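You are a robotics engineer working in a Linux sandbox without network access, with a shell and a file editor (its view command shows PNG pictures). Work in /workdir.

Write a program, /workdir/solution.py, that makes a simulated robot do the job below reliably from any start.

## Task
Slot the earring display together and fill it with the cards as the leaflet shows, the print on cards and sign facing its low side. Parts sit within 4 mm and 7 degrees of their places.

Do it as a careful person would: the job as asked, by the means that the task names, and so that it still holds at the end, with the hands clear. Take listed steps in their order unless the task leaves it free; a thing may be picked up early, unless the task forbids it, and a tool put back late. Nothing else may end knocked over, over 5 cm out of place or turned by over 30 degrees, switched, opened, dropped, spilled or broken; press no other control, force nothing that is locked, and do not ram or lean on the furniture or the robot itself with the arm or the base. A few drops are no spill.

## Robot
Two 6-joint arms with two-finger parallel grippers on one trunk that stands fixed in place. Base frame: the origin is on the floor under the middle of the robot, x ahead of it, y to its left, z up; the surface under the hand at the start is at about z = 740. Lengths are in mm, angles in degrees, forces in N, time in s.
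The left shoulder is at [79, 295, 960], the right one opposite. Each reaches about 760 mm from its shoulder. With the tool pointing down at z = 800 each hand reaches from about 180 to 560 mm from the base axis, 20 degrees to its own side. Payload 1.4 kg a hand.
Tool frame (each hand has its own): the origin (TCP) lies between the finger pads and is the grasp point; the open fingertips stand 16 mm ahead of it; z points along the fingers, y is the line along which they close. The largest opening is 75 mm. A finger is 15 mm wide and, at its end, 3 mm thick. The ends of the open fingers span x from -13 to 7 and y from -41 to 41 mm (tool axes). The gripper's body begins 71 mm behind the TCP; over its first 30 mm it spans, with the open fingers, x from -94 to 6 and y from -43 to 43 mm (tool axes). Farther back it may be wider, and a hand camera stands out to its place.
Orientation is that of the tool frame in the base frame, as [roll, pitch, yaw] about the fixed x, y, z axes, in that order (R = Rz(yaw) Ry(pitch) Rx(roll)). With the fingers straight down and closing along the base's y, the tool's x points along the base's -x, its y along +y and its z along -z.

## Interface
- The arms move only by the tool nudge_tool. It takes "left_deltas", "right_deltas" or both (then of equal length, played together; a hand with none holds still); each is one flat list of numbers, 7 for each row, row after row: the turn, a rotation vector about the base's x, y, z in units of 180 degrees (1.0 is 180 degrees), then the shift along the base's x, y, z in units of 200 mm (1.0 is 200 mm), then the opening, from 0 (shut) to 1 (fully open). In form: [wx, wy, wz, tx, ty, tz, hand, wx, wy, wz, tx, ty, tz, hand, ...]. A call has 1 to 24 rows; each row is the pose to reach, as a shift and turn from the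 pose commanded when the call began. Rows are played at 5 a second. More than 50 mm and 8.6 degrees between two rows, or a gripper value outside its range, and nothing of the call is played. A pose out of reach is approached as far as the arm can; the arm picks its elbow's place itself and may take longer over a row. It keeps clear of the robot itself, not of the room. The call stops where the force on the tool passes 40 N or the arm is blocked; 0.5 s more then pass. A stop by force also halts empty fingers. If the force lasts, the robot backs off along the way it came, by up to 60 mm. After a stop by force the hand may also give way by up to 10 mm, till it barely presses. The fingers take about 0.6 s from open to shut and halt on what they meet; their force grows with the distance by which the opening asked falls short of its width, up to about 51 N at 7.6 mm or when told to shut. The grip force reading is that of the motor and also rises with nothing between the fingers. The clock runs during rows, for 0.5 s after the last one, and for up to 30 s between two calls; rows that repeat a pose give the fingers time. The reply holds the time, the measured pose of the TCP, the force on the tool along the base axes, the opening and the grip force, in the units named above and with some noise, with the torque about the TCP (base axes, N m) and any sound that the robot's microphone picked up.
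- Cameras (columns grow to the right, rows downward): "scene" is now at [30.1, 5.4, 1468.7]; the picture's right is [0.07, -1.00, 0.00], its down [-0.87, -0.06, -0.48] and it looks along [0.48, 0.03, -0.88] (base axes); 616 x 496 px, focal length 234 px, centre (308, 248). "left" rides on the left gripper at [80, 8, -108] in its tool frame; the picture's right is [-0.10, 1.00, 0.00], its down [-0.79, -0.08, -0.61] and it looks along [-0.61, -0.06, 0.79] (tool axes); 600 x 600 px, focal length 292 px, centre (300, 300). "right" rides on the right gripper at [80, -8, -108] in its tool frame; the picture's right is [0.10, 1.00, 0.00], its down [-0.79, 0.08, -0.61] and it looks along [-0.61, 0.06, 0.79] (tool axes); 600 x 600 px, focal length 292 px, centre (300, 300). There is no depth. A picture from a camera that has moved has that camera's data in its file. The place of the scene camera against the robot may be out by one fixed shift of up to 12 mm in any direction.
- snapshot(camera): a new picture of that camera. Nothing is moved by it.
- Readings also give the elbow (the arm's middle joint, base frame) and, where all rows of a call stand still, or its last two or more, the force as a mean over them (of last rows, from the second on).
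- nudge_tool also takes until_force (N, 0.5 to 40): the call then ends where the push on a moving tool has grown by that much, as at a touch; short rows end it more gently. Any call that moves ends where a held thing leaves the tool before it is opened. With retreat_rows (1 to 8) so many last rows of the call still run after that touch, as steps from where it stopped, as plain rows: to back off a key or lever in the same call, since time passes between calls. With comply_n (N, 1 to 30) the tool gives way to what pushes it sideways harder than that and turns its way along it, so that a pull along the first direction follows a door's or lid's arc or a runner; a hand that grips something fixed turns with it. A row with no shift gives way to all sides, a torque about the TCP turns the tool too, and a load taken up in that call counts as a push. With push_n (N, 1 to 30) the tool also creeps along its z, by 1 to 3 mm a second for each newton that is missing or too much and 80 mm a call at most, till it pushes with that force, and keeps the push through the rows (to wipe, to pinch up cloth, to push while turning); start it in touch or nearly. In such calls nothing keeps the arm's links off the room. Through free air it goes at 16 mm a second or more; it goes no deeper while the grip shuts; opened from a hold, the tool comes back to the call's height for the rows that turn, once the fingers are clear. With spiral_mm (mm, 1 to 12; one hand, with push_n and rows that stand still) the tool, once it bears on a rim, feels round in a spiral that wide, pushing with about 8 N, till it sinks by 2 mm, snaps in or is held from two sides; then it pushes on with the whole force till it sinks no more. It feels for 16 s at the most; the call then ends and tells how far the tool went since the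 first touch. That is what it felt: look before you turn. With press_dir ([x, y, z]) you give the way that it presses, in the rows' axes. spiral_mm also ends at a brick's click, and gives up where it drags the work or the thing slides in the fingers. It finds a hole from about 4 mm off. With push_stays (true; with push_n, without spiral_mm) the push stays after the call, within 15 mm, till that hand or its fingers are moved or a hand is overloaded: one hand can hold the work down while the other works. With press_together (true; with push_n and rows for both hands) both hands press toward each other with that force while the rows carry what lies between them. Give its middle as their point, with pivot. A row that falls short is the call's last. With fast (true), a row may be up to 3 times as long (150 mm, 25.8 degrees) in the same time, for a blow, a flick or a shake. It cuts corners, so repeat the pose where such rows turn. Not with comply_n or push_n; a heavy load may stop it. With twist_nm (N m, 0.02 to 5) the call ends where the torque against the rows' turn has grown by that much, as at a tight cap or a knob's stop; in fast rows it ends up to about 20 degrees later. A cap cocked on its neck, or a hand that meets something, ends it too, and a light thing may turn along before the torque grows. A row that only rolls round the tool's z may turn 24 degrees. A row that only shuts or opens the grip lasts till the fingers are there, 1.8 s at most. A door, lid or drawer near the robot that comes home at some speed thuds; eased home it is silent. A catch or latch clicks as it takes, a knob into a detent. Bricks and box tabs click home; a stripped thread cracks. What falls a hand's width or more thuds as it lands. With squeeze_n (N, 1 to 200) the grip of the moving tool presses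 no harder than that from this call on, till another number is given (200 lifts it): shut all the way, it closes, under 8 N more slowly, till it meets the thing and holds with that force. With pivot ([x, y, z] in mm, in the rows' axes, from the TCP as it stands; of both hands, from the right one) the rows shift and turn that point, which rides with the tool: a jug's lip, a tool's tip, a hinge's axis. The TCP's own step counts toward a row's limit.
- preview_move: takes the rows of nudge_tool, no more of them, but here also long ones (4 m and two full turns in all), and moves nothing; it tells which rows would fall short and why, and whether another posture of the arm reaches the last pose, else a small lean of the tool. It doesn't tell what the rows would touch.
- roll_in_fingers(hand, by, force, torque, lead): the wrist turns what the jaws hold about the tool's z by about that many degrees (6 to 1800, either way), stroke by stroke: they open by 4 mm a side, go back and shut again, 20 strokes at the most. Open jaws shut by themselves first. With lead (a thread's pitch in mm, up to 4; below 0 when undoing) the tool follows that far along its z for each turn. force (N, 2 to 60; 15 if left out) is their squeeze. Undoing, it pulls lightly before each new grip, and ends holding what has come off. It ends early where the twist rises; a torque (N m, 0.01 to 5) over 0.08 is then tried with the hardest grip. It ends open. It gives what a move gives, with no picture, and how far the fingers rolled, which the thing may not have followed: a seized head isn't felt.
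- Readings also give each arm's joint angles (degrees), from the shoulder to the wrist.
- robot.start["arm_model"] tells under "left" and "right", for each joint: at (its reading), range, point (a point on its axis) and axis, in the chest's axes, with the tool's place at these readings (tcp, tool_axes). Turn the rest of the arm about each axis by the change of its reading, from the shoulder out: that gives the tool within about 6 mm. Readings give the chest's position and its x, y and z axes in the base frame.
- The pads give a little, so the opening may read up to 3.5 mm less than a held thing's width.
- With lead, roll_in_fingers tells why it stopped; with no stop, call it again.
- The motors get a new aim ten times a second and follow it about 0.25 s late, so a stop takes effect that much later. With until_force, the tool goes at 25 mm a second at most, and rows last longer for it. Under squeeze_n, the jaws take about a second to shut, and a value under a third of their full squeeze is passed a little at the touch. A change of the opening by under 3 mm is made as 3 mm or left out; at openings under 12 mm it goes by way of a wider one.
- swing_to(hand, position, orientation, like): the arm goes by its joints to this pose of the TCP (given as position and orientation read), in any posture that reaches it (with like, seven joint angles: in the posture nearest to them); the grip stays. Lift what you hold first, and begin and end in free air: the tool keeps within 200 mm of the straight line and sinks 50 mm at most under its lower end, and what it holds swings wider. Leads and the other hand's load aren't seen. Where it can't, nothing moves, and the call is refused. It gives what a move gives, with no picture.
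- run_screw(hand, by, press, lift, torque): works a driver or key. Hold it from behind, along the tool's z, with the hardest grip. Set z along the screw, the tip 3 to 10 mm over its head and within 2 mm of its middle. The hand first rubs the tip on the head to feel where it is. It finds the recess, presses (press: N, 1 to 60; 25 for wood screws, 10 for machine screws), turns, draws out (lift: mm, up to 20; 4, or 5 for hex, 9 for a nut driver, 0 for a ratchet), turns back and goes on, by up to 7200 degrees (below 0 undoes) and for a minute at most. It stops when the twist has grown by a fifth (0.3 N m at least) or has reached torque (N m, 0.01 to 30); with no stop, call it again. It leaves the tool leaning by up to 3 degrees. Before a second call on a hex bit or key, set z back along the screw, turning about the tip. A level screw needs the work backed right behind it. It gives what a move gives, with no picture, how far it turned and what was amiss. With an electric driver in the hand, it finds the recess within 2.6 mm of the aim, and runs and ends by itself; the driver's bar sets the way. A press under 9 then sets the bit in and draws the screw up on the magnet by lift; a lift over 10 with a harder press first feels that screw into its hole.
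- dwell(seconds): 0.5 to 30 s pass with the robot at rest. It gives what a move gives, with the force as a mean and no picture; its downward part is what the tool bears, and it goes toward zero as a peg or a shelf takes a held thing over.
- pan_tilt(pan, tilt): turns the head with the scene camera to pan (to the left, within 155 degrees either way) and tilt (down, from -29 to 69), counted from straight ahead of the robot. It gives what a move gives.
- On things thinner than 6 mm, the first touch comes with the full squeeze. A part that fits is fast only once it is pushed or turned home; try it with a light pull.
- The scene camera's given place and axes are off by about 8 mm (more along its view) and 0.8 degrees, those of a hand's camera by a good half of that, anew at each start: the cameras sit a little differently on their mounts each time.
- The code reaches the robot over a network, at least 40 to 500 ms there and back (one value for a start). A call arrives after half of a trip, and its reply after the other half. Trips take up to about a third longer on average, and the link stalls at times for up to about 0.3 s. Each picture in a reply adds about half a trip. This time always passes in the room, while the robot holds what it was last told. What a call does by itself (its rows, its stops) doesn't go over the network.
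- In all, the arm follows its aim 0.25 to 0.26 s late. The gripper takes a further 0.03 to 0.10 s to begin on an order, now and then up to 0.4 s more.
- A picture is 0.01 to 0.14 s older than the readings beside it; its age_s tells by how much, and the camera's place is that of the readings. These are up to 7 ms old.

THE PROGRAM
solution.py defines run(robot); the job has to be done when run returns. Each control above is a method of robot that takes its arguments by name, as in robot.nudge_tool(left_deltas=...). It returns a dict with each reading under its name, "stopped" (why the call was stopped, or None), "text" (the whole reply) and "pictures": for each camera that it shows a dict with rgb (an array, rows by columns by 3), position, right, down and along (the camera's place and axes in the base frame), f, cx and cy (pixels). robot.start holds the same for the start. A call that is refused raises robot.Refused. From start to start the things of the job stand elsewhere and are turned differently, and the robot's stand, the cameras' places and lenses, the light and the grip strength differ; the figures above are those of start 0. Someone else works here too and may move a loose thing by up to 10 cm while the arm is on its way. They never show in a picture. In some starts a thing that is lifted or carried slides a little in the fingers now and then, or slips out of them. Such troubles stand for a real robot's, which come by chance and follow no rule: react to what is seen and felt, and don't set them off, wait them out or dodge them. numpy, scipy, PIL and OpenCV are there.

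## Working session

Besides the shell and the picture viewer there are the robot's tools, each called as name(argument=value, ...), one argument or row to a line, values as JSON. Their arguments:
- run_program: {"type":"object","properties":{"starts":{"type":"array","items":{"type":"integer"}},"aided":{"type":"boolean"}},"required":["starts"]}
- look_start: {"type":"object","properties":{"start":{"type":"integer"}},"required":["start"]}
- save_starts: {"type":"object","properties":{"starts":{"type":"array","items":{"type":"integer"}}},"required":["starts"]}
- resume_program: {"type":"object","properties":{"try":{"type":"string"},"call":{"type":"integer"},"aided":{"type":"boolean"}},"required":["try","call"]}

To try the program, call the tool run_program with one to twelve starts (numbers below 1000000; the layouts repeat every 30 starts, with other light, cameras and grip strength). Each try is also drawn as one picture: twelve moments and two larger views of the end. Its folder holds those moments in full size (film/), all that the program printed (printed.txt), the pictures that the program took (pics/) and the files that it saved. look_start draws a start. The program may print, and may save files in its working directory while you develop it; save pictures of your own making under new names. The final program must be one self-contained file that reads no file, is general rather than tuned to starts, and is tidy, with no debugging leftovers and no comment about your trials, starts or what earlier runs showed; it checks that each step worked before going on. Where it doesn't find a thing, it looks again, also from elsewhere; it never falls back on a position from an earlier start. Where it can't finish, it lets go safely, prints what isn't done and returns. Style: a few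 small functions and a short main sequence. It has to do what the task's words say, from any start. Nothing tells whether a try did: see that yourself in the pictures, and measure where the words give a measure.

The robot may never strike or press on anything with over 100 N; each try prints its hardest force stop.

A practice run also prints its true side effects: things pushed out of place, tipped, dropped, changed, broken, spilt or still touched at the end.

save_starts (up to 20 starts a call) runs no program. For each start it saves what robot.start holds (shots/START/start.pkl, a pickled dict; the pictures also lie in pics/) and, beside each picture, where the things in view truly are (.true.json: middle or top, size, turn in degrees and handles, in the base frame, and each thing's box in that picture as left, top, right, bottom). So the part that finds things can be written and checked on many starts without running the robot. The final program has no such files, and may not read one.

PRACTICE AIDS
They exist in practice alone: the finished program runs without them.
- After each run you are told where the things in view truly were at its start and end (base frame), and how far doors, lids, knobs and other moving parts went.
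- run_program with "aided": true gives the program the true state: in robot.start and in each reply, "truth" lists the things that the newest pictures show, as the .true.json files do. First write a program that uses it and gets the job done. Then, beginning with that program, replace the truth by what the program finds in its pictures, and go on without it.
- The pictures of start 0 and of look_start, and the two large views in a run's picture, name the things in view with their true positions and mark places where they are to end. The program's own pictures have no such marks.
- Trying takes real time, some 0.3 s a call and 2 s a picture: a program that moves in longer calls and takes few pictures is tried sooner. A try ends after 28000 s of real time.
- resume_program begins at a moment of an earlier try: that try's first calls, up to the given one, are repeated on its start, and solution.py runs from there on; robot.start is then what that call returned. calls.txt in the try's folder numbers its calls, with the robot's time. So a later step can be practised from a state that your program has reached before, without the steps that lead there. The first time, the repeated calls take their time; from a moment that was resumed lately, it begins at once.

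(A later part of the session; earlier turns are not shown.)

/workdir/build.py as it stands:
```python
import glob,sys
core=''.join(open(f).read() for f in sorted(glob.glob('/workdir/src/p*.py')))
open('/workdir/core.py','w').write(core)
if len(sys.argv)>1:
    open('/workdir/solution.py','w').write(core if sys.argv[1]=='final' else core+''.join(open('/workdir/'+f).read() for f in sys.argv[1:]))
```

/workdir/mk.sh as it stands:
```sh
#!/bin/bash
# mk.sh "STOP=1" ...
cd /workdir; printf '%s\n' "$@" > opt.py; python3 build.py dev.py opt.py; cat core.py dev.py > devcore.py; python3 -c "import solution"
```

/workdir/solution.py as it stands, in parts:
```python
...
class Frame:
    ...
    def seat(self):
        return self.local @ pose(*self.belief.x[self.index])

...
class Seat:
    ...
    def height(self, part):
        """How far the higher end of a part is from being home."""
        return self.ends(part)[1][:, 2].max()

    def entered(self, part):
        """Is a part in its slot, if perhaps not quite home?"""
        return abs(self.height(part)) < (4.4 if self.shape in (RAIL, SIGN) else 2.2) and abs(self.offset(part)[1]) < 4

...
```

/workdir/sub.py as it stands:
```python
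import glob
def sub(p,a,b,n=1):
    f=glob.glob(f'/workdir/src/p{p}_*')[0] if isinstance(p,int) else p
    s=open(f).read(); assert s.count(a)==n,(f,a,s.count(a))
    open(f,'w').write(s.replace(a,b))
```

```bash
cd /workdir && cat > ed.py <<'E'
from sub import sub
sub(7, "if any(bearer in self.seats and not self.seats[bearer].entered(bearer) for bearer in seat.bearers):", "if any(bearer in self.seats and self.seats[bearer].height(bearer) > 4.4 for bearer in seat.bearers):")
E
python3 ed.py && ./mk.sh STOP=99 && (OMP_NUM_THREADS=1 timeout 200 python3 fake.py 3 2>&1 | tail -2); python3 build.py final && python3 -c "import solution; print('ok')" && grep -c "DEV ONLY" solution.py; tail -14 solution.py; cp -r src src_043; cp solution.py final_043.py; md5sum solution.py
```

```text
3 site[421.9 -24.3 -102.7] t1097 cpu44 hauls1 aside0 cards10 drawn[0.0 0.0] minJ3 [55, 58, 61, 61] []
ok
0
        parts = self.sides + self.rails + self.cards + [self.sign]
        return [part.name for part in parts if part not in self.seats or not self.seats[part].holds(part)]


def run(robot):
    display = Display(robot)
    try:
        for step in (display.survey, display.set_base, display.build):
            display.persist(step)
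    except (Trouble, robot.Refused) as trouble:
        print(f"Stopped, as {trouble}.")
        display.give_up()
    if display.undone():
        print("Not in place:", ", ".join(display.undone()))
13d3a2b1e1e9f46077272c57ac4b0889  solution.py
```

run_program(
  starts=[132,133,134,135,136,137,138,139,140,141,142,143],
)

```text
start 132: the program ran to its end; ended at 1470 s after 960 calls; force stops 0; side effects: none; picture: runs/043_start132/film.png
truly, at the start (base frame, mm): display base middle [594.0, 80.0, 751.0], turned 169.0 degrees; stepped side middle [603.0, -145.0, 834.0], turned -83.0 degrees; stepped side middle [609.0, -196.0, 834.0], turned -83.0 degrees; slotted rail middle [336.0, 295.0, 749.0], turned -93.0 degrees; slotted rail middle [406.0, -186.0, 749.0], turned 88.0 degrees; slotted rail middle [390.0, 141.0, 749.0], turned -85.0 degrees; green earring card middle [511.0, 320.0, 775.0], turned -97.0 degrees; green earring card middle [461.0, 392.0, 775.0], turned -97.0 degrees; green earring card middle [560.0, 247.0, 775.0], turned -97.0 degrees; yellow earring card middle [445.0, 261.0, 775.0], turned -97.0 degrees; yellow earring card middle [576.0, 378.0, 775.0], turned -97.0 degrees; yellow earring card middle [519.0, 385.0, 775.0], turned -97.0 degrees; red earring card middle [568.0, 312.0, 775.0], turned -97.0 degrees; red earring card middle [503.0, 254.0, 775.0], turned -97.0 degrees; red earring card middle [453.0, 327.0, 775.0], turned -97.0 degrees; blue sign middle [597.0, -93.0, 768.0], turned -173.0 degrees
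truly, at the end (base frame, mm): display base middle [395.0, 3.0, 751.0], turned -96.0 degrees; stepped side middle [406.0, 102.0, 836.0], turned -96.0 degrees; stepped side middle [384.0, -95.0, 836.0], turned -96.0 degrees; slotted rail middle [387.0, 4.0, 811.0], turned -96.0 degrees; slotted rail middle [431.0, 0.0, 841.0], turned -96.0 degrees; slotted rail middle [343.0, 9.0, 781.0], turned 84.0 degrees; green earring card middle [348.0, 71.0, 809.0], turned -96.0 degrees; green earring card middle [340.0, 9.0, 809.0], turned -96.0 degrees; green earring card middle [334.0, -53.0, 809.0], turned -96.0 degrees; yellow earring card middle [377.0, -57.0, 839.0], turned -96.0 degrees; yellow earring card middle [390.0, 66.0, 839.0], turned -96.0 degrees; yellow earring card middle [383.0, 5.0, 839.0], turned -96.0 degrees; red earring card middle [434.0, 62.0, 869.0], turned -96.0 degrees; red earring card middle [422.0, -61.0, 869.0], turned -96.0 degrees; red earring card middle [431.0, 0.0, 869.0], turned -96.0 degrees; blue sign middle [457.0, -3.0, 932.0], turned -96.0 degrees

start 133: the program ran to its end; ended at 1835 s after 992 calls; force stops 0; side effects: none; picture: runs/043_start133/film.png
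truly, at the start (base frame, mm): display base middle [397.0, -9.0, 751.0], turned -22.0 degrees; stepped side middle [403.0, -247.0, 834.0], turned -81.0 degrees; stepped side middle [412.0, -298.0, 834.0], turned -81.0 degrees; slotted rail middle [396.0, 425.0, 749.0], turned -174.0 degrees; slotted rail middle [171.0, -57.0, 749.0], turned -89.0 degrees; slotted rail middle [232.0, 271.0, 749.0], turned 94.0 degrees; green earring card middle [368.0, 235.0, 775.0], turned -88.0 degrees; green earring card middle [307.0, 298.0, 775.0], turned -88.0 degrees; green earring card middle [428.0, 171.0, 775.0], turned -88.0 degrees; yellow earring card middle [312.0, 167.0, 775.0], turned -88.0 degrees; yellow earring card middle [423.0, 303.0, 775.0], turned -88.0 degrees; yellow earring card middle [365.0, 301.0, 775.0], turned -88.0 degrees; red earring card middle [426.0, 237.0, 775.0], turned -88.0 degrees; red earring card middle [370.0, 169.0, 775.0], turned -88.0 degrees; red earring card middle [310.0, 232.0, 775.0], turned -88.0 degrees; blue sign middle [395.0, -195.0, 768.0], turned -171.0 degrees
truly, at the end (base frame, mm): display base middle [410.0, -23.0, 751.0], turned -91.0 degrees; stepped side middle [413.0, 76.0, 836.0], turned -91.0 degrees; stepped side middle [408.0, -122.0, 836.0], turned -91.0 degrees; slotted rail middle [446.0, -24.0, 841.0], turned 88.0 degrees; slotted rail middle [358.0, -22.0, 781.0], turned -91.0 degrees; slotted rail middle [402.0, -23.0, 811.0], turned -92.0 degrees; green earring card middle [356.0, -21.0, 809.0], turned -91.0 degrees; green earring card middle [356.0, 41.0, 809.0], turned -91.0 degrees; green earring card middle [357.0, -83.0, 809.0], turned -91.0 degrees; yellow earring card middle [398.0, -85.0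, 839.0], turned -92.0 degrees; yellow earring card middle [398.0, -22.0, 839.0], turned -92.0 degrees; yellow earring card middle [400.0, 39.0, 839.0], turned -92.0 degrees; red earring card middle [448.0, 38.0, 869.0], turned -92.0 degrees; red earring card middle [440.0, -87.0, 869.0], turned -92.0 degrees; red earring card middle [442.0, -24.0, 869.0], turned -92.0 degrees; blue sign middle [472.0, -25.0, 932.0], turned -92.0 degrees

start 134: the program ran to its end; ended at 1526 s after 967 calls; force stops 0; side effects: none; picture: runs/043_start134/film.png
truly, at the start (base frame, mm): display base middle [384.0, -53.0, 751.0], turned -89.0 degrees; stepped side middle [410.0, -308.0, 834.0], turned -112.0 degrees; stepped side middle [391.0, -357.0, 834.0], turned -112.0 degrees; slotted rail middle [275.0, 214.0, 749.0], turned 110.0 degrees; slotted rail middle [219.0, -28.0, 749.0], turned -94.0 degrees; slotted rail middle [578.0, -15.0, 749.0], turned 111.0 degrees; green earring card middle [426.0, 200.0, 775.0], turned -90.0 degrees; green earring card middle [368.0, 266.0, 775.0], turned -90.0 degrees; green earring card middle [484.0, 134.0, 775.0], turned -90.0 degrees; yellow earring card middle [368.0, 134.0, 775.0], turned -90.0 degrees; yellow earring card middle [484.0, 266.0, 775.0], turned -90.0 degrees; yellow earring card middle [426.0, 266.0, 775.0], turned -90.0 degrees; red earring card middle [484.0, 200.0, 775.0], turned -90.0 degrees; red earring card middle [426.0, 134.0, 775.0], turned -90.0 degrees; red earring card middle [368.0, 200.0, 775.0], turned -90.0 degrees; blue sign middle [429.0, -260.0, 768.0], turned 158.0 degrees
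truly, at the end (base frame, mm): display base middle [381.0, -61.0, 751.0], turned -99.0 degrees; stepped side middle [396.0, 36.0, 836.0], turned -99.0 degrees; stepped side middle [365.0, -159.0, 836.0], turned -99.0 degrees; slotted rail middle [416.0, -67.0, 841.0], turned 81.0 degrees; slotted rail middle [373.0, -60.0, 811.0], turned -99.0 degrees; slotted rail middle [329.0, -53.0, 781.0], turned -99.0 degrees; green earring card middle [328.0, -53.0, 809.0], turned -99.0 degrees; green earring card middle [315.0, -113.0, 809.0], turned -99.0 degrees; green earring card middle [335.0, 9.0, 809.0], turned -99.0 degrees; yellow earring card middle [359.0, -120.0, 839.0], turned -99.0 degrees; yellow earring card middle [373.0, -59.0, 839.0], turned -99.0 degrees; yellow earring card middle [380.0, 2.0, 839.0], turned -99.0 degrees; red earring card middle [422.0, -5.0, 869.0], turned -99.0 degrees; red earring card middle [412.0, -66.0, 869.0], turned -99.0 degrees; red earring card middle [404.0, -128.0, 869.0], turned -99.0 degrees; blue sign middle [442.0, -70.0, 932.0], turned -99.0 degrees

start 135: the program ran to its end; ended at 2154 s after 1202 calls; force stops 0; side effects: none; picture: runs/043_start135/film.png
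truly, at the start (base frame, mm): display base middle [536.0, -133.0, 751.0], turned -163.0 degrees; stepped side middle [519.0, -364.0, 834.0], turned -83.0 degrees; stepped side middle [525.0, -416.0, 834.0], turned -83.0 degrees; slotted rail middle [283.0, 145.0, 749.0], turned -85.0 degrees; slotted rail middle [293.0, -180.0, 749.0], turned -91.0 degrees; slotted rail middle [368.0, 42.0, 749.0], turned -91.0 degrees; green earring card middle [518.0, 125.0, 775.0], turned -69.0 degrees; green earring card middle [440.0, 165.0, 775.0], turned -69.0 degrees; green earring card middle [596.0, 85.0, 775.0], turned -69.0 degrees; yellow earring card middle [488.0, 43.0, 775.0], turned -69.0 degrees; yellow earring card middle [548.0, 208.0, 775.0], turned -69.0 degrees; yellow earring card middle [494.0, 187.0, 775.0], turned -69.0 degrees; red earring card middle [572.0, 146.0, 775.0], turned -69.0 degrees; red earring card middle [542.0, 64.0, 775.0], turned -69.0 degrees; red earring card middle [464.0, 104.0, 775.0], turned -69.0 degrees; blue sign middle [513.0, -312.0, 768.0], turned -173.0 degrees
truly, at the end (base frame, mm): display base middle [379.0, -141.0, 751.0], turned -94.0 degrees; stepped side middle [386.0, -42.0, 836.0], turned -94.0 degrees; stepped side middle [372.0, -241.0, 836.0], turned -94.0 degrees; slotted rail middle [415.0, -144.0, 841.0], turned -94.0 degrees; slotted rail middle [371.0, -141.0, 811.0], turned -94.0 degrees; slotted rail middle [328.0, -137.0, 781.0], turned -94.0 degrees; green earring card middle [328.0, -75.0, 809.0], turned -94.0 degrees; green earring card middle [323.0, -137.0, 809.0], turned -94.0 degrees; green earring card middle [319.0, -198.0, 809.0], turned -94.0 degrees; yellow earring card middle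 [367.0, -140.0, 839.0], turned -94.0 degrees; yellow earring card middle [363.0, -203.0, 839.0], turned -94.0 degrees; yellow earring card middle [373.0, -78.0, 839.0], turned -94.0 degrees; red earring card middle [408.0, -205.0, 869.0], turned -94.0 degrees; red earring card middle [413.0, -144.0, 869.0], turned -94.0 degrees; red earring card middle [415.0, -82.0, 869.0], turned -94.0 degrees; blue sign middle [441.0, -143.0, 932.0], turned -94.0 degrees

start 136: the program ran to its end; ended at 2386 s after 1420 calls; force stops 0; side effects: none; picture: runs/043_start136/film.png
truly, at the start (base frame, mm): display base middle [510.0, -66.0, 751.0], turned -83.0 degrees; stepped side middle [554.0, -295.0, 834.0], turned -89.0 degrees; stepped side middle [555.0, -347.0, 834.0], turned -89.0 degrees; slotted rail middle [301.0, 204.0, 749.0], turned -85.0 degrees; slotted rail middle [274.0, -43.0, 749.0], turned -83.0 degrees; slotted rail middle [348.0, 72.0, 749.0], turned -89.0 degrees; green earring card middle [542.0, 209.0, 775.0], turned -114.0 degrees; green earring card middle [516.0, 293.0, 775.0], turned -114.0 degrees; green earring card middle [568.0, 125.0, 775.0], turned -114.0 degrees; yellow earring card middle [462.0, 173.0, 775.0], turned -114.0 degrees; yellow earring card middle [622.0, 245.0, 775.0], turned -114.0 degrees; yellow earring card middle [569.0, 269.0, 775.0], turned -114.0 degrees; red earring card middle [595.0, 185.0, 775.0], turned -114.0 degrees; red earring card middle [515.0, 149.0, 775.0], turned -114.0 degrees; red earring card middle [489.0, 233.0, 775.0], turned -114.0 degrees; blue sign middle [553.0, -243.0, 768.0], turned -179.0 degrees
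truly, at the end (base frame, mm): display base middle [392.0, -73.0, 751.0], turned -91.0 degrees; stepped side middle [393.0, 26.0, 836.0], turned -91.0 degrees; stepped side middle [391.0, -172.0, 836.0], turned -91.0 degrees; slotted rail middle [384.0, -73.0, 812.0], turned -91.0 degrees; slotted rail middle [428.0, -73.0, 841.0], turned -91.0 degrees; slotted rail middle [340.0, -73.0, 781.0], turned 89.0 degrees; green earring card middle [337.0, -73.0, 809.0], turned -91.0 degrees; green earring card middle [339.0, -11.0, 810.0], turned -91.0 degrees; green earring card middle [337.0, -135.0, 809.0], turned -91.0 degrees; yellow earring card middle [383.0, -134.0, 841.0], turned -91.0 degrees; yellow earring card middle [383.0, -10.0, 839.0], turned -90.0 degrees; yellow earring card middle [380.0, -72.0, 840.0], turned -91.0 degrees; red earring card middle [430.0, -11.0, 869.0], turned -91.0 degrees; red earring card middle [428.0, -135.0, 870.0], turned -91.0 degrees; red earring card middle [429.0, -73.0, 869.0], turned -91.0 degrees; blue sign middle [454.0, -74.0, 932.0], turned -91.0 degrees

start 137: the program ran to its end; ended at 2126 s after 1227 calls; force stops 0; side effects: none; picture: runs/043_start137/film.png
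truly, at the start (base frame, mm): display base middle [516.0, -67.0, 751.0], turned 35.0 degrees; stepped side middle [548.0, -300.0, 834.0], turned -92.0 degrees; stepped side middle [546.0, -352.0, 834.0], turned -92.0 degrees; slotted rail middle [289.0, 227.0, 749.0], turned -87.0 degrees; slotted rail middle [290.0, -247.0, 749.0], turned -100.0 degrees; slotted rail middle [344.0, 47.0, 749.0], turned -89.0 degrees; green earring card middle [522.0, 235.0, 775.0], turned -117.0 degrees; green earring card middle [500.0, 320.0, 775.0], turned -117.0 degrees; green earring card middle [543.0, 149.0, 775.0], turned -117.0 degrees; yellow earring card middle [440.0, 202.0, 775.0], turned -117.0 degrees; yellow earring card middle [604.0, 267.0, 775.0], turned -117.0 degrees; yellow earring card middle [552.0, 293.0, 775.0], turned -117.0 degrees; red earring card middle [573.0, 208.0, 775.0], turned -117.0 degrees; red earring card middle [491.0, 176.0, 775.0], turned -117.0 degrees; red earring card middle [470.0, 261.0, 775.0], turned -117.0 degrees; blue sign middle [550.0, -248.0, 768.0], turned 178.0 degrees
truly, at the end (base frame, mm): display base middle [369.0, -65.0, 751.0], turned 69.0 degrees; stepped side middle [403.0, 26.0, 836.0], turned -111.0 degrees; stepped side middle [333.0, -159.0, 836.0], turned -111.0 degrees; slotted rail middle [361.0, -63.0, 811.0], turned -111.0 degrees; slotted rail middle [402.0, -79.0, 841.0], turned -111.0 degrees; slotted rail middle [320.0, -47.0, 781.0], turned 69.0 degrees; green earring card middle [316.0, -45.0, 809.0], turned -111.0 degrees; green earring card middle [340.0, 13.0, 809.0], turned -111.0 degrees; green earring card middle [296.0, -104.0, 809.0], turned -111.0 degrees; yellow earring card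 middle [335.0, -120.0, 839.0], turned -111.0 degrees; yellow earring card middle [381.0, -4.0, 839.0], turned -111.0 degrees; yellow earring card middle [361.0, -63.0, 839.0], turned -111.0 degrees; red earring card middle [398.0, -78.0, 869.0], turned -111.0 degrees; red earring card middle [422.0, -21.0, 869.0], turned -111.0 degrees; red earring card middle [376.0, -136.0, 869.0], turned -111.0 degrees; blue sign middle [426.0, -88.0, 932.0], turned -111.0 degrees

start 138: the program ran to its end; ended at 2217 s after 1134 calls; force stops 0; side effects: none; picture: runs/043_start138/film.png
truly, at the start (base frame, mm): display base middle [505.0, -95.0, 751.0], turned 76.0 degrees; stepped side middle [424.0, -374.0, 834.0], turned -89.0 degrees; stepped side middle [425.0, -426.0, 834.0], turned -89.0 degrees; slotted rail middle [303.0, 130.0, 749.0], turned -91.0 degrees; slotted rail middle [311.0, -138.0, 749.0], turned -97.0 degrees; slotted rail middle [363.0, 119.0, 749.0], turned 95.0 degrees; green earring card middle [489.0, 183.0, 775.0], turned -83.0 degrees; green earring card middle [423.0, 241.0, 775.0], turned -83.0 degrees; green earring card middle [555.0, 125.0, 775.0], turned -83.0 degrees; yellow earring card middle [440.0, 110.0, 775.0], turned -83.0 degrees; yellow earring card middle [539.0, 256.0, 775.0], turned -83.0 degrees; yellow earring card middle [481.0, 248.0, 775.0], turned -83.0 degrees; red earring card middle [547.0, 190.0, 775.0], turned -83.0 degrees; red earring card middle [497.0, 117.0, 775.0], turned -83.0 degrees; red earring card middle [431.0, 176.0, 775.0], turned -83.0 degrees; blue sign middle [423.0, -322.0, 768.0], turned -179.0 degrees
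truly, at the end (base frame, mm): display base middle [429.0, -97.0, 751.0], turned 85.0 degrees; stepped side middle [438.0, 1.0, 836.0], turned -95.0 degrees; stepped side middle [421.0, -196.0, 836.0], turned -95.0 degrees; slotted rail middle [465.0, -101.0, 841.0], turned -95.0 degrees; slotted rail middle [421.0, -97.0, 811.0], turned 85.0 degrees; slotted rail middle [377.0, -93.0, 781.0], turned -95.0 degrees; green earring card middle [379.0, -30.0, 809.0], turned -95.0 degrees; green earring card middle [373.0, -92.0, 809.0], turned -95.0 degrees; green earring card middle [368.0, -154.0, 809.0], turned -95.0 degrees; yellow earring card middle [413.0, -158.0, 839.0], turned -95.0 degrees; yellow earring card middle [417.0, -96.0, 839.0], turned -95.0 degrees; yellow earring card middle [424.0, -35.0, 839.0], turned -94.0 degrees; red earring card middle [459.0, -162.0, 869.0], turned -95.0 degrees; red earring card middle [462.0, -100.0, 869.0], turned -95.0 degrees; red earring card middle [466.0, -38.0, 869.0], turned -95.0 degrees; blue sign middle [491.0, -102.0, 932.0], turned -95.0 degrees

start 139: the program ran to its end; ended at 820 s after 240 calls; force stops 0; side effects: none; picture: runs/043_start139/film.png
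truly, at the start (base frame, mm): display base middle [527.0, -130.0, 751.0], turned -147.0 degrees; stepped side middle [474.0, -380.0, 834.0], turned -91.0 degrees; stepped side middle [473.0, -432.0, 834.0], turned -91.0 degrees; slotted rail middle [315.0, 166.0, 749.0], turned 97.0 degrees; slotted rail middle [341.0, -155.0, 749.0], turned -85.0 degrees; slotted rail middle [400.0, 219.0, 749.0], turned 90.0 degrees; green earring card middle [543.0, 173.0, 775.0], turned -106.0 degrees; green earring card middle [505.0, 252.0, 775.0], turned -106.0 degrees; green earring card middle [581.0, 94.0, 775.0], turned -106.0 degrees; yellow earring card middle [469.0, 126.0, 775.0], turned -106.0 degrees; yellow earring card middle [617.0, 221.0, 775.0], turned -106.0 degrees; yellow earring card middle [561.0, 237.0, 775.0], turned -106.0 degrees; red earring card middle [599.0, 157.0, 775.0], turned -106.0 degrees; red earring card middle [525.0, 110.0, 775.0], turned -106.0 degrees; red earring card middle [487.0, 189.0, 775.0], turned -106.0 degrees; blue sign middle [475.0, -328.0, 768.0], turned 179.0 degrees
truly, at the end (base frame, mm): display base middle [527.0, -130.0, 751.0], turned -147.0 degrees; stepped side middle [474.0, -380.0, 834.0], turned -91.0 degrees; stepped side middle [473.0, -432.0, 834.0], turned -91.0 degrees; slotted rail middle [315.0, 166.0, 749.0], turned 97.0 degrees; slotted rail middle [341.0, -155.0, 749.0], turned -85.0 degrees; slotted rail middle [400.0, 219.0, 749.0], turned 90.0 degrees; green earring card middle [543.0, 173.0, 775.0], turned -106.0 degrees; green earring card middle [505.0, 252.0, 775.0], turned -106.0 degrees; green earring card middle [581.0, 94.0, 775.0], turned -106.0 degrees; yellow earring card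 middle [469.0, 126.0, 775.0], turned -106.0 degrees; yellow earring card middle [617.0, 221.0, 775.0], turned -106.0 degrees; yellow earring card middle [561.0, 237.0, 775.0], turned -106.0 degrees; red earring card middle [599.0, 157.0, 775.0], turned -106.0 degrees; red earring card middle [525.0, 110.0, 775.0], turned -106.0 degrees; red earring card middle [487.0, 189.0, 775.0], turned -106.0 degrees; blue sign middle [475.0, -328.0, 768.0], turned 179.0 degrees
Stopped, as there is no room to put a rail aside.
Not in place: side, side, rail, rail, rail, yellow card, red card, green card, yellow card, green card, red card, green card, red card, yellow card, sign

start 140: the program ran to its end; ended at 1772 s after 1174 calls; force stops 0; side effects: none; picture: runs/043_start140/film.png
truly, at the start (base frame, mm): display base middle [511.0, -51.0, 751.0], turned -86.0 degrees; stepped side middle [439.0, -312.0, 834.0], turned -96.0 degrees; stepped side middle [434.0, -363.0, 834.0], turned -96.0 degrees; slotted rail middle [287.0, 202.0, 749.0], turned 86.0 degrees; slotted rail middle [285.0, -42.0, 749.0], turned -83.0 degrees; slotted rail middle [348.0, -27.0, 749.0], turned -90.0 degrees; green earring card middle [505.0, 222.0, 775.0], turned -121.0 degrees; green earring card middle [489.0, 309.0, 775.0], turned -121.0 degrees; green earring card middle [521.0, 136.0, 775.0], turned -121.0 degrees; yellow earring card middle [422.0, 195.0, 775.0], turned -121.0 degrees; yellow earring card middle [589.0, 249.0, 775.0], turned -121.0 degrees; yellow earring card middle [539.0, 279.0, 775.0], turned -121.0 degrees; red earring card middle [555.0, 193.0, 775.0], turned -121.0 degrees; red earring card middle [472.0, 165.0, 775.0],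 turned -121.0 degrees; red earring card middle [455.0, 252.0, 775.0], turned -121.0 degrees; blue sign middle [444.0, -260.0, 768.0], turned 174.0 degrees
truly, at the end (base frame, mm): display base middle [406.0, -58.0, 751.0], turned -86.0 degrees; stepped side middle [399.0, 42.0, 836.0], turned -86.0 degrees; stepped side middle [412.0, -155.0, 836.0], turned -86.0 degrees; slotted rail middle [398.0, -57.0, 811.0], turned 94.0 degrees; slotted rail middle [442.0, -54.0, 841.0], turned -86.0 degrees; slotted rail middle [354.0, -61.0, 781.0], turned 94.0 degrees; green earring card middle [350.0, -61.0, 809.0], turned -86.0 degrees; green earring card middle [346.0, 1.0, 809.0], turned -86.0 degrees; green earring card middle [354.0, -123.0, 809.0], turned -86.0 degrees; yellow earring card middle [398.0, -120.0, 839.0], turned -86.0 degrees; yellow earring card middle [394.0, -58.0, 839.0], turned -86.0 degrees; yellow earring card middle [390.0, 4.0, 839.0], turned -86.0 degrees; red earring card middle [441.0, -54.0, 869.0], turned -86.0 degrees; red earring card middle [442.0, -116.0, 869.0], turned -86.0 degrees; red earring card middle [433.0, 7.0, 869.0], turned -86.0 degrees; blue sign middle [468.0, -52.0, 932.0], turned -86.0 degrees

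start 141: the program ran to its end; ended at 1872 s after 1197 calls; force stops 0; side effects: none; picture: runs/043_start141/film.png
truly, at the start (base frame, mm): display base middle [455.0, -122.0, 751.0], turned -8.0 degrees; stepped side middle [486.0, -381.0, 834.0], turned -84.0 degrees; stepped side middle [491.0, -433.0, 834.0], turned -84.0 degrees; slotted rail middle [223.0, 114.0, 749.0], turned 102.0 degrees; slotted rail middle [233.0, -169.0, 749.0], turned -94.0 degrees; slotted rail middle [287.0, 21.0, 749.0], turned -87.0 degrees; green earring card middle [408.0, 179.0, 775.0], turned -90.0 degrees; green earring card middle [350.0, 246.0, 775.0], turned -90.0 degrees; green earring card middle [465.0, 113.0, 775.0], turned -90.0 degrees; yellow earring card middle [349.0, 114.0, 775.0], turned -90.0 degrees; yellow earring card middle [466.0, 245.0, 775.0], turned -90.0 degrees; yellow earring card middle [408.0, 245.0, 775.0], turned -90.0 degrees; red earring card middle [466.0, 179.0, 775.0], turned -90.0 degrees; red earring card middle [407.0, 113.0, 775.0], turned -90.0 degrees; red earring card middle [350.0, 180.0, 775.0], turned -90.0 degrees; blue sign middle [481.0, -329.0, 768.0], turned -174.0 degrees
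truly, at the end (base frame, mm): display base middle [422.0, -122.0, 751.0], turned -90.0 degrees; stepped side middle [422.0, -24.0, 836.0], turned -90.0 degrees; stepped side middle [422.0, -222.0, 836.0], turned -90.0 degrees; slotted rail middle [370.0, -122.0, 781.0], turned 90.0 degrees; slotted rail middle [414.0, -122.0, 811.0], turned -90.0 degrees; slotted rail middle [458.0, -123.0, 841.0], turned -90.0 degrees; green earring card middle [368.0, -184.0, 809.0], turned -90.0 degrees; green earring card middle [366.0, -121.0, 809.0], turned -90.0 degrees; green earring card middle [366.0, -59.0, 809.0], turned -90.0 degrees; yellow earring card middle [414.0, -184.0, 839.0], turned -90.0 degrees; yellow earring card middle [410.0, -60.0, 839.0], turned -90.0 degrees; yellow earring card middle [414.0, -122.0, 839.0], turned -90.0 degrees; red earring card middle [454.0, -60.0, 869.0], turned -90.0 degrees; red earring card middle [454.0, -123.0, 869.0], turned -90.0 degrees; red earring card middle [458.0, -185.0, 869.0], turned -90.0 degrees; blue sign middle [484.0, -122.0, 932.0], turned -90.0 degrees

start 142: the program ran to its end; ended at 1626 s after 994 calls; force stops 0; side effects: none; picture: runs/043_start142/film.png
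truly, at the start (base frame, mm): display base middle [407.0, -73.0, 751.0], turned 83.0 degrees; stepped side middle [363.0, -312.0, 834.0], turned -85.0 degrees; stepped side middle [367.0, -364.0, 834.0], turned -85.0 degrees; slotted rail middle [267.0, 301.0, 749.0], turned 67.0 degrees; slotted rail middle [183.0, -130.0, 749.0], turned 101.0 degrees; slotted rail middle [262.0, 53.0, 749.0], turned -84.0 degrees; green earring card middle [454.0, 200.0, 775.0], turned -108.0 degrees; green earring card middle [420.0, 281.0, 775.0], turned -108.0 degrees; green earring card middle [488.0, 119.0, 775.0], turned -108.0 degrees; yellow earring card middle [378.0, 155.0, 775.0], turned -108.0 degrees; yellow earring card middle [530.0, 244.0, 775.0], turned -108.0 degrees; yellow earring card middle [475.0, 262.0, 775.0], turned -108.0 degrees; red earring card middle [509.0, 181.0, 775.0], turned -108.0 degrees; red earring card middle [433.0, 137.0, 775.0], turned -108.0 degrees; red earring card middle [399.0, 218.0, 775.0], turned -108.0 degrees; blue sign middle [359.0, -260.0, 768.0], turned -175.0 degrees
truly, at the end (base frame, mm): display base middle [346.0, -71.0, 751.0], turned 85.0 degrees; stepped side middle [355.0, 28.0, 836.0], turned -95.0 degrees; stepped side middle [338.0, -169.0, 836.0], turned -95.0 degrees; slotted rail middle [338.0, -70.0, 811.0], turned -95.0 degrees; slotted rail middle [295.0, -66.0, 781.0], turned 85.0 degrees; slotted rail middle [382.0, -74.0, 841.0], turned -95.0 degrees; green earring card middle [285.0, -127.0, 809.0], turned -95.0 degrees; green earring card middle [290.0, -66.0, 809.0], turned -95.0 degrees; green earring card middle [298.0, -4.0, 809.0], turned -95.0 degrees; yellow earring card middle [329.0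, -131.0, 839.0], turned -95.0 degrees; yellow earring card middle [338.0, -70.0, 839.0], turned -95.0 degrees; yellow earring card middle [343.0, -9.0, 839.0], turned -95.0 degrees; red earring card middle [383.0, -12.0, 869.0], turned -95.0 degrees; red earring card middle [378.0, -73.0, 869.0], turned -95.0 degrees; red earring card middle [373.0, -135.0, 869.0], turned -95.0 degrees; blue sign middle [408.0, -75.0, 932.0], turned -95.0 degrees

start 143: the program ran to its end; ended at 1863 s after 975 calls; force stops 0; side effects: none; picture: runs/043_start143/film.png
truly, at the start (base frame, mm): display base middle [403.0, -82.0, 751.0], turned -177.0 degrees; stepped side middle [433.0, -387.0, 834.0], turned -91.0 degrees; stepped side middle [432.0, -439.0, 834.0], turned -91.0 degrees; slotted rail middle [198.0, 161.0, 749.0], turned -91.0 degrees; slotted rail middle [185.0, -142.0, 749.0], turned 80.0 degrees; slotted rail middle [246.0, 221.0, 749.0], turned 91.0 degrees; green earring card middle [383.0, 196.0, 775.0], turned -94.0 degrees; green earring card middle [330.0, 266.0, 775.0], turned -94.0 degrees; green earring card middle [436.0, 126.0, 775.0], turned -94.0 degrees; yellow earring card middle [320.0, 135.0, 775.0], turned -94.0 degrees; yellow earring card middle [446.0, 258.0, 775.0], turned -94.0 degrees; yellow earring card middle [388.0, 262.0, 775.0], turned -94.0 degrees; red earring card middle [441.0, 192.0, 775.0], turned -94.0 degrees; red earring card middle [378.0, 130.0, 775.0], turned -94.0 degrees; red earring card middle [325.0, 201.0, 775.0], turned -94.0 degrees; blue sign middle [434.0, -335.0, 768.0], turned 179.0 degrees
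truly, at the end (base frame, mm): display base middle [365.0, -90.0, 751.0], turned -111.0 degrees; stepped side middle [401.0, 2.0, 836.0], turned -111.0 degrees; stepped side middle [329.0, -183.0, 836.0], turned -111.0 degrees; slotted rail middle [317.0, -71.0, 781.0], turned -111.0 degrees; slotted rail middle [398.0, -103.0, 841.0], turned 69.0 degrees; slotted rail middle [358.0, -87.0, 811.0], turned 69.0 degrees; green earring card middle [313.0, -69.0, 809.0], turned -111.0 degrees; green earring card middle [294.0, -128.0, 809.0], turned -111.0 degrees; green earring card middle [338.0, -12.0, 809.0], turned -111.0 degrees; yellow earring card middle [335.0, -145.0, 839.0], turned -111.0 degrees; yellow earring card middle [378.0, -28.0, 839.0], turned -111.0 degrees; yellow earring card middle [354.0, -85.0, 839.0], turned -111.0 degrees; red earring card middle [417.0, -44.0, 869.0], turned -111.0 degrees; red earring card middle [373.0, -160.0, 869.0], turned -111.0 degrees; red earring card middle [396.0, -103.0, 869.0], turned -111.0 degrees; blue sign middle [423.0, -111.0, 932.0], turned -111.0 degrees
```

```bash
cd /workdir
cat > meas.py <<'E'
"""Lines: start | base x y | side x y z (2) | rails (3) | green (3) | yellow (3) | red (3) | sign ; worst distance from the nominal places on the base."""
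import sys, numpy as np
for l in open(sys.argv[1]):
    if not l.strip(): continue
    v = np.array(l.replace('|', ' ').split(), float); s, base, P = int(v[0]), v[1:3], v[3:].reshape(-1, 3)
    u = P[0, :2] - P[1, :2]; u /= np.linalg.norm(u); u *= np.sign(u[1]); w = np.array([u[1], -u[0]])
    L = np.c_[(P[:, :2] - base) @ u, (P[:, :2] - base) @ w, P[:, 2]]
    N = dict(side=[(x, 0, 836) for x in (-100, 100)], rail=[(0, -52, 781), (0, -8, 811), (0, 36, 841)],
             green=[(x, -54, 809) for x in (-62, 0, 62)], yellow=[(x, -10, 839) for x in (-62, 0, 62)], red=[(x, 34, 869) for x in (-62, 0, 62)], sign=[(0, 62, 932)])
    k, out = 0, []
    for name, n in N.items():
        D = np.linalg.norm(L[k:k + len(n), None] - np.array(n), axis=2); k += len(n)
        out.append(f'{name} {max(D.min(0).max(), D.min(1).max()):.1f}')
    print(s, *out)
E
cat > t043.txt <<'E'
132 395 3 | 406 102 836 384 -95 836 | 387 4 811 431 0 841 343 9 781 | 348 71 809 340 9 809 334 -53 809 | 377 -57 839 390 66 839 383 5 839 | 434 62 869 422 -61 869 431 0 869 | 457 -3 932
133 410 -23 | 413 76 836 408 -122 836 | 446 -24 841 358 -22 781 402 -23 811 | 356 -21 809 356 41 809 357 -83 809 | 398 -85 839 398 -22 839 400 39 839 | 448 38 869 440 -87 869 442 -24 869 | 472 -25 932
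134 381 -61 | 396 36 836 365 -159 836 | 416 -67 841 373 -60 811 329 -53 781 | 328 -53 809 315 -113 809 335 9 809 | 359 -120 839 373 -59 839 380 2 839 | 422 -5 869 412 -66 869 404 -128 869 | 442 -70 932
135 379 -141 | 386 -42 836 372 -241 836 | 415 -144 841 371 -141 811 328 -137 781 | 328 -75 809 323 -137 809 319 -198 809 | 367 -140 839 363 -203 839 373 -78 839 | 408 -205 869 413 -144 869 415 -82 869 | 441 -143 932
136 392 -73 | 393 26 836 391 -172 836 | 384 -73 812 428 -73 841 340 -73 781 | 337 -73 809 339 -11 810 337 -135 809 | 383 -134 841 383 -10 839 380 -72 840 | 430 -11 869 428 -135 870 429 -73 869 | 454 -74 932
137 369 -65 | 403 26 836 333 -159 836 | 361 -63 811 402 -79 841 320 -47 781 | 316 -45 809 340 13 809 296 -104 809 | 335 -120 839 381 -4 839 361 -63 839 | 398 -78 869 422 -21 869 376 -136 869 | 426 -88 932
138 429 -97 | 438 1 836 421 -196 836 | 465 -101 841 421 -97 811 377 -93 781 | 379 -30 809 373 -92 809 368 -154 809 | 413 -158 839 417 -96 839 424 -35 839 | 459 -162 869 462 -100 869 466 -38 869 | 491 -102 932
140 406 -58 | 399 42 836 412 -155 836 | 398 -57 811 442 -54 841 354 -61 781 | 350 -61 809 346 1 809 354 -123 809 | 398 -120 839 394 -58 839 390 4 839 | 441 -54 869 442 -116 869 433 7 869 | 468 -52 932
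141 422 -122 | 422 -24 836 422 -222 836 | 370 -122 781 414 -122 811 458 -123 841 | 368 -184 809 366 -121 809 366 -59 809 | 414 -184 839 410 -60 839 414 -122 839 | 454 -60 869 454 -123 869 458 -185 869 | 484 -122 932
142 346 -71 | 355 28 836 338 -169 836 | 338 -70 811 295 -66 781 382 -74 841 | 285 -127 809 290 -66 809 298 -4 809 | 329 -131 839 338 -70 839 343 -9 839 | 383 -12 869 378 -73 869 373 -135 869 | 408 -75 932
143 365 -90 | 401 2 836 329 -183 836 | 317 -71 781 398 -103 841 358 -87 811 | 313 -69 809 294 -128 809 338 -12 809 | 335 -145 839 378 -28 839 354 -85 839 | 417 -44 869 373 -160 869 396 -103 869 | 423 -111 932
E
python3 meas.py t043.txt; grep -c . runs/043_start139/calls.txt; head -50 runs/043_start139/calls.txt | cut -c1-90 | awk '{print $1,$2,$3,$4,$5}' | tr '\n' ';'; ls runs/043_start139/pics | head -50 | tr '\n' ' '; cat src/p6_survey.py
```

```text
132 side 1.4 rail 1.0 green 1.3 yellow 2.2 red 2.3 sign 1.0
133 side 1.1 rail 0.3 green 2.6 yellow 2.1 red 2.7 sign 0.4
134 side 1.9 rail 0.7 green 3.0 yellow 2.5 red 2.6 sign 0.8
135 side 0.8 rail 0.9 green 2.1 yellow 2.0 red 2.3 sign 2.4
136 side 1.0 rail 1.0 green 1.2 yellow 2.7 red 3.4 sign 0.4
137 side 2.9 rail 1.4 green 2.6 yellow 2.8 red 3.0 sign 1.4
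138 side 1.7 rail 0.9 green 2.2 yellow 2.0 red 2.2 sign 0.4
140 side 2.8 rail 1.6 green 2.2 yellow 2.2 red 3.0 sign 1.9
141 side 2.0 rail 1.0 green 2.2 yellow 2.0 red 2.2 sign 0.0
142 side 1.7 rail 1.0 green 2.2 yellow 2.0 red 2.2 sign 1.4
143 side 1.2 rail 0.6 green 2.2 yellow 2.2 red 2.2 sign 1.5
240
1 3.1 s nudge_tool ;2 8.5 s nudge_tool ;3 10.9 s nudge_tool ;4 12.1 s pan_tilt ;5 12.2 s snapshot ;6 15.1 s pan_tilt ;7 15.2 s snapshot ;8 17.1 s pan_tilt ;9 17.2 s snapshot ;10 19.4 s pan_tilt ;11 19.4 s snapshot ;12 26.7 s nudge_tool ;13 29.7 s nudge_tool ;14 30.8 s dwell ;15 30.8 s snapshot ;16 36.0 s nudge_tool ;17 37.1 s dwell ;18 37.2 s snapshot ;19 44.8 s nudge_tool ;20 47.8 s nudge_tool ;21 48.9 s dwell ;22 49.0 s snapshot ;23 54.8 s nudge_tool ;24 56.0 s dwell ;25 56.0 s snapshot ;26 62.3 s nudge_tool ;27 64.5 s nudge_tool ;28 65.6 s dwell ;29 65.7 s snapshot ;30 70.7 s nudge_tool ;31 71.8 s dwell ;32 71.9 s snapshot ;33 78.2 s nudge_tool ;34 79.5 s dwell ;35 79.5 s snapshot ;36 81.7 s dwell ;37 81.8 s snapshot ;38 84.1 s dwell ;39 84.9 s swing_to ;40 86.5 s dwell ;41 87.3 s swing_to ;42 92.8 s nudge_tool ;43 96.3 s nudge_tool ;44 101.8 s nudge_tool ;45 102.7 s nudge_tool ;46 104.0 s pan_tilt ;47 104.1 s snapshot ;48 106.1 s pan_tilt ;49 106.2 s snapshot ;50 108.2 s pan_tilt ;000_left.json 000_left.png 000_right.json 000_right.png 000_scene.json 000_scene.png 006_scene.json 006_scene.png 008_scene.json 008_scene.png 010_scene.json 010_scene.png 012_scene.json 012_scene.png 017_left.json 017_left.png 021_left.json 021_left.png 026_right.json 026_right.png 030_left.json 030_left.png 035_left.json 035_left.png 039_right.json 039_right.png 043_left.json 043_left.png 045_right.json 045_right.png 058_scene.json 058_scene.png 060_scene.json 060_scene.png 062_scene.json 062_scene.png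 064_scene.json 064_scene.png 069_left.json 069_left.png 073_left.json 073_left.png 078_right.json 078_right.png 082_left.json 082_left.png 087_left.json 087_left.png 092_right.json 092_right.png 

# ---------------------------------------------------------------- finding the parts

ROUGH = (6, 6, 0.1, 0.02, 0.02, 2.5)
SPOTS = [(190, 0), (190, 270), (190, -270), (400, 0), (400, 400), (400, -400), (620, 200), (620, -200)]


class Survey(Bench):
    """Finds the kit at the start, and again whatever has been moved."""

    def __init__(self, robot):
        super().__init__(robot)

        def loose(name, shape, colour, yaw):
            return Thing(name, shape, colour, self.table, pose(rz=yaw), np.zeros(6))
        self.base = loose("base", BASE, "walnut", -90)
        self.stand = loose("holder of the sides", SIDE_HOLDER, "wood", 0)
        self.holder = loose("card holder", CARD_HOLDER, "wood", -90)
        self.rails = [loose("rail", RAIL, "wood", 90) for _ in range(3)]
        slotted = (0.3, 0.2, 0.1, 0.7, 0.1, 0.2)
        self.sides = [Thing("side", SIDE, "white", self.stand, pose(0, y, 6), slotted) for y in (0, -52)]
        self.sign = Thing("sign", SIGN, "blue", self.stand, pose(0, 52, 6, rz=180), slotted)
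        self.cards = [Thing("card", CARD, None, self.holder, pose(x, y, 6), (0.4, 0.3, 0.3, 2.5, 0.3, 0.6))
                      for y in (54.6, -3.4, -61.4) for x in (-66, 0, 66)]

    def lying(self, place):
        """A pose laid flat on the table, as seen from the table."""
        place = inv(self.table.pose) @ place
        return pose(*place[:2, 3], rz=heading(place))

    def group(self, thing):
        """A thing and all that stands on it."""
        return [thing] + [t for t in self.sides + self.rails + self.cards + [self.sign] if t.bearer is thing is not t]

    def locate(self, view, thing):
        """Search a whole picture for a thing that lies on the table."""
        group, belief, former = self.group(thing), self.belief, (thing.parent, thing.seat)
        solids, trials = self.screens(view.camera, *group), []

        def trial(place):
            thing.put(self.table, place, 40 * LYING)
            belief.observe(view.camera, thing, belief.between(view.camera, thing)[0], np.diag([0.06, 0.06, 0, 0, 0, 0.2]))
            return fit(view, thing, np.concatenate([solids] + [t.solids for t in group])) or 0
        before = belief.x.copy(), belief.P.copy()
        for score, place in candidates(view, thing, solids):
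            place = place if place[:2, 0] @ former[1][:2, 0] > 0 else place @ pose(rz=180)
            if gap(moved(self.table.pose @ place, thing.shape.solids), self.solids(*group)) > -6:
                trials.append((trial(place) + score / 2, place))
                belief.x, belief.P = before[0].copy(), before[1].copy()
        merit, place = max(trials, key=lambda t: t[0], default=(0, None))
        if merit < 1.1:
            thing.put(*former, ROUGH)
            return False
        self.things += [t for t in group if t not in self.things]
        trial(place)
        thing.doubt(3 * LYING)
        return True

    def overview(self, pan):
        self.park()
        self.robot.pan_tilt(pan=pan, tilt=60)
        self.head.doubt((1, 1, 1, 0.1, 0.1, 0.1))
        return self.view()

    def search(self, thing):
        """Look for a thing from the head, and then from the hands all over the table."""
        if any(self.locate(self.overview(pan), thing) for pan in (0, 20, -20)):
            return
        for x, y in SPOTS:
            arm, dummy = self.arms[y < 0], Thing("table", RAIL, None, self.table, pose(x, y, rz=90), [0] * 6)
            self.watch(arm, dummy)
            view = self.view(arm)
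            self.look(view)
            if self.locate(view, thing):
                return
        raise Trouble(f"the {thing.name} is nowhere to be seen")

    def confirm(self, arm, thing):
        """Is a thing on the table still where it was? If not, find it."""
        thing.doubt(2 * LYING)
        view = self.view(arm)
        if (self.look(view)[thing] or 0) > 0.4:
            return True
        if not self.locate(view, thing):
            self.search(thing)
        return False

    def tints(self, view):
        """For each card, how much of each colour the picture shows on its upper part."""
        eye, solids, tints = view.camera.pose[:3, 3], self.screens(view.camera, *self.cards), []
        for card in self.cards:
            points = moved(card.pose, np.mgrid[-15:16:5, :1, 42:55:4].reshape(3, -1).T)
            pixels = view.project(moved(inv(view.camera.pose), points))
            others = np.concatenate([solids] + [c.solids for c in self.cards if c is not card])
            seen = ~hidden(eye, points, others) & (abs(pixels - view.centre) < view.centre).all(1)
            area = abs(unit(eye - points) @ card.pose[:3, 1]) * (view.f / norm(eye - points, axis=1)) ** 2
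            tints.append([likeness(view.at(pixels[None])[0], colour) @ (seen * area) for colour in CARD_COLOURS])
        return np.array(tints)

    def survey(self):
        overview = self.overview(0)
        for thing in (self.base, self.stand, self.holder):
            if not self.locate(overview, thing):
                self.search(thing)
        missing = [rail for rail in self.rails if not self.locate(overview, rail)]
        self.free, self.heights = lay_of_land(overview, self.solids()[1:])
        tints = self.tints(overview)
        for arm, holder in zip(self.arms, (self.holder, self.stand)):
            for thing in (holder, self.base, holder, self.base):
                self.watch(arm, thing, elsewhere=True)
                view = self.view(arm)
                self.look(view)
                tints += self.tints(view)
            self.park()
        for card, column in zip(self.cards, linear_sum_assignment(np.repeat(-unit(tints), 3, 1))[1]):
            card.colour = CARD_COLOURS[column // 3]
            card.name = card.colour + " card"
        self.margin = FREE
        for rail in missing:
            self.search(rail)
        self.free, self.heights = lay_of_land(self.overview(0), self.solids()[1:])
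        self.edge = np.percentile(CELLS[self.free, 0], 1)
```

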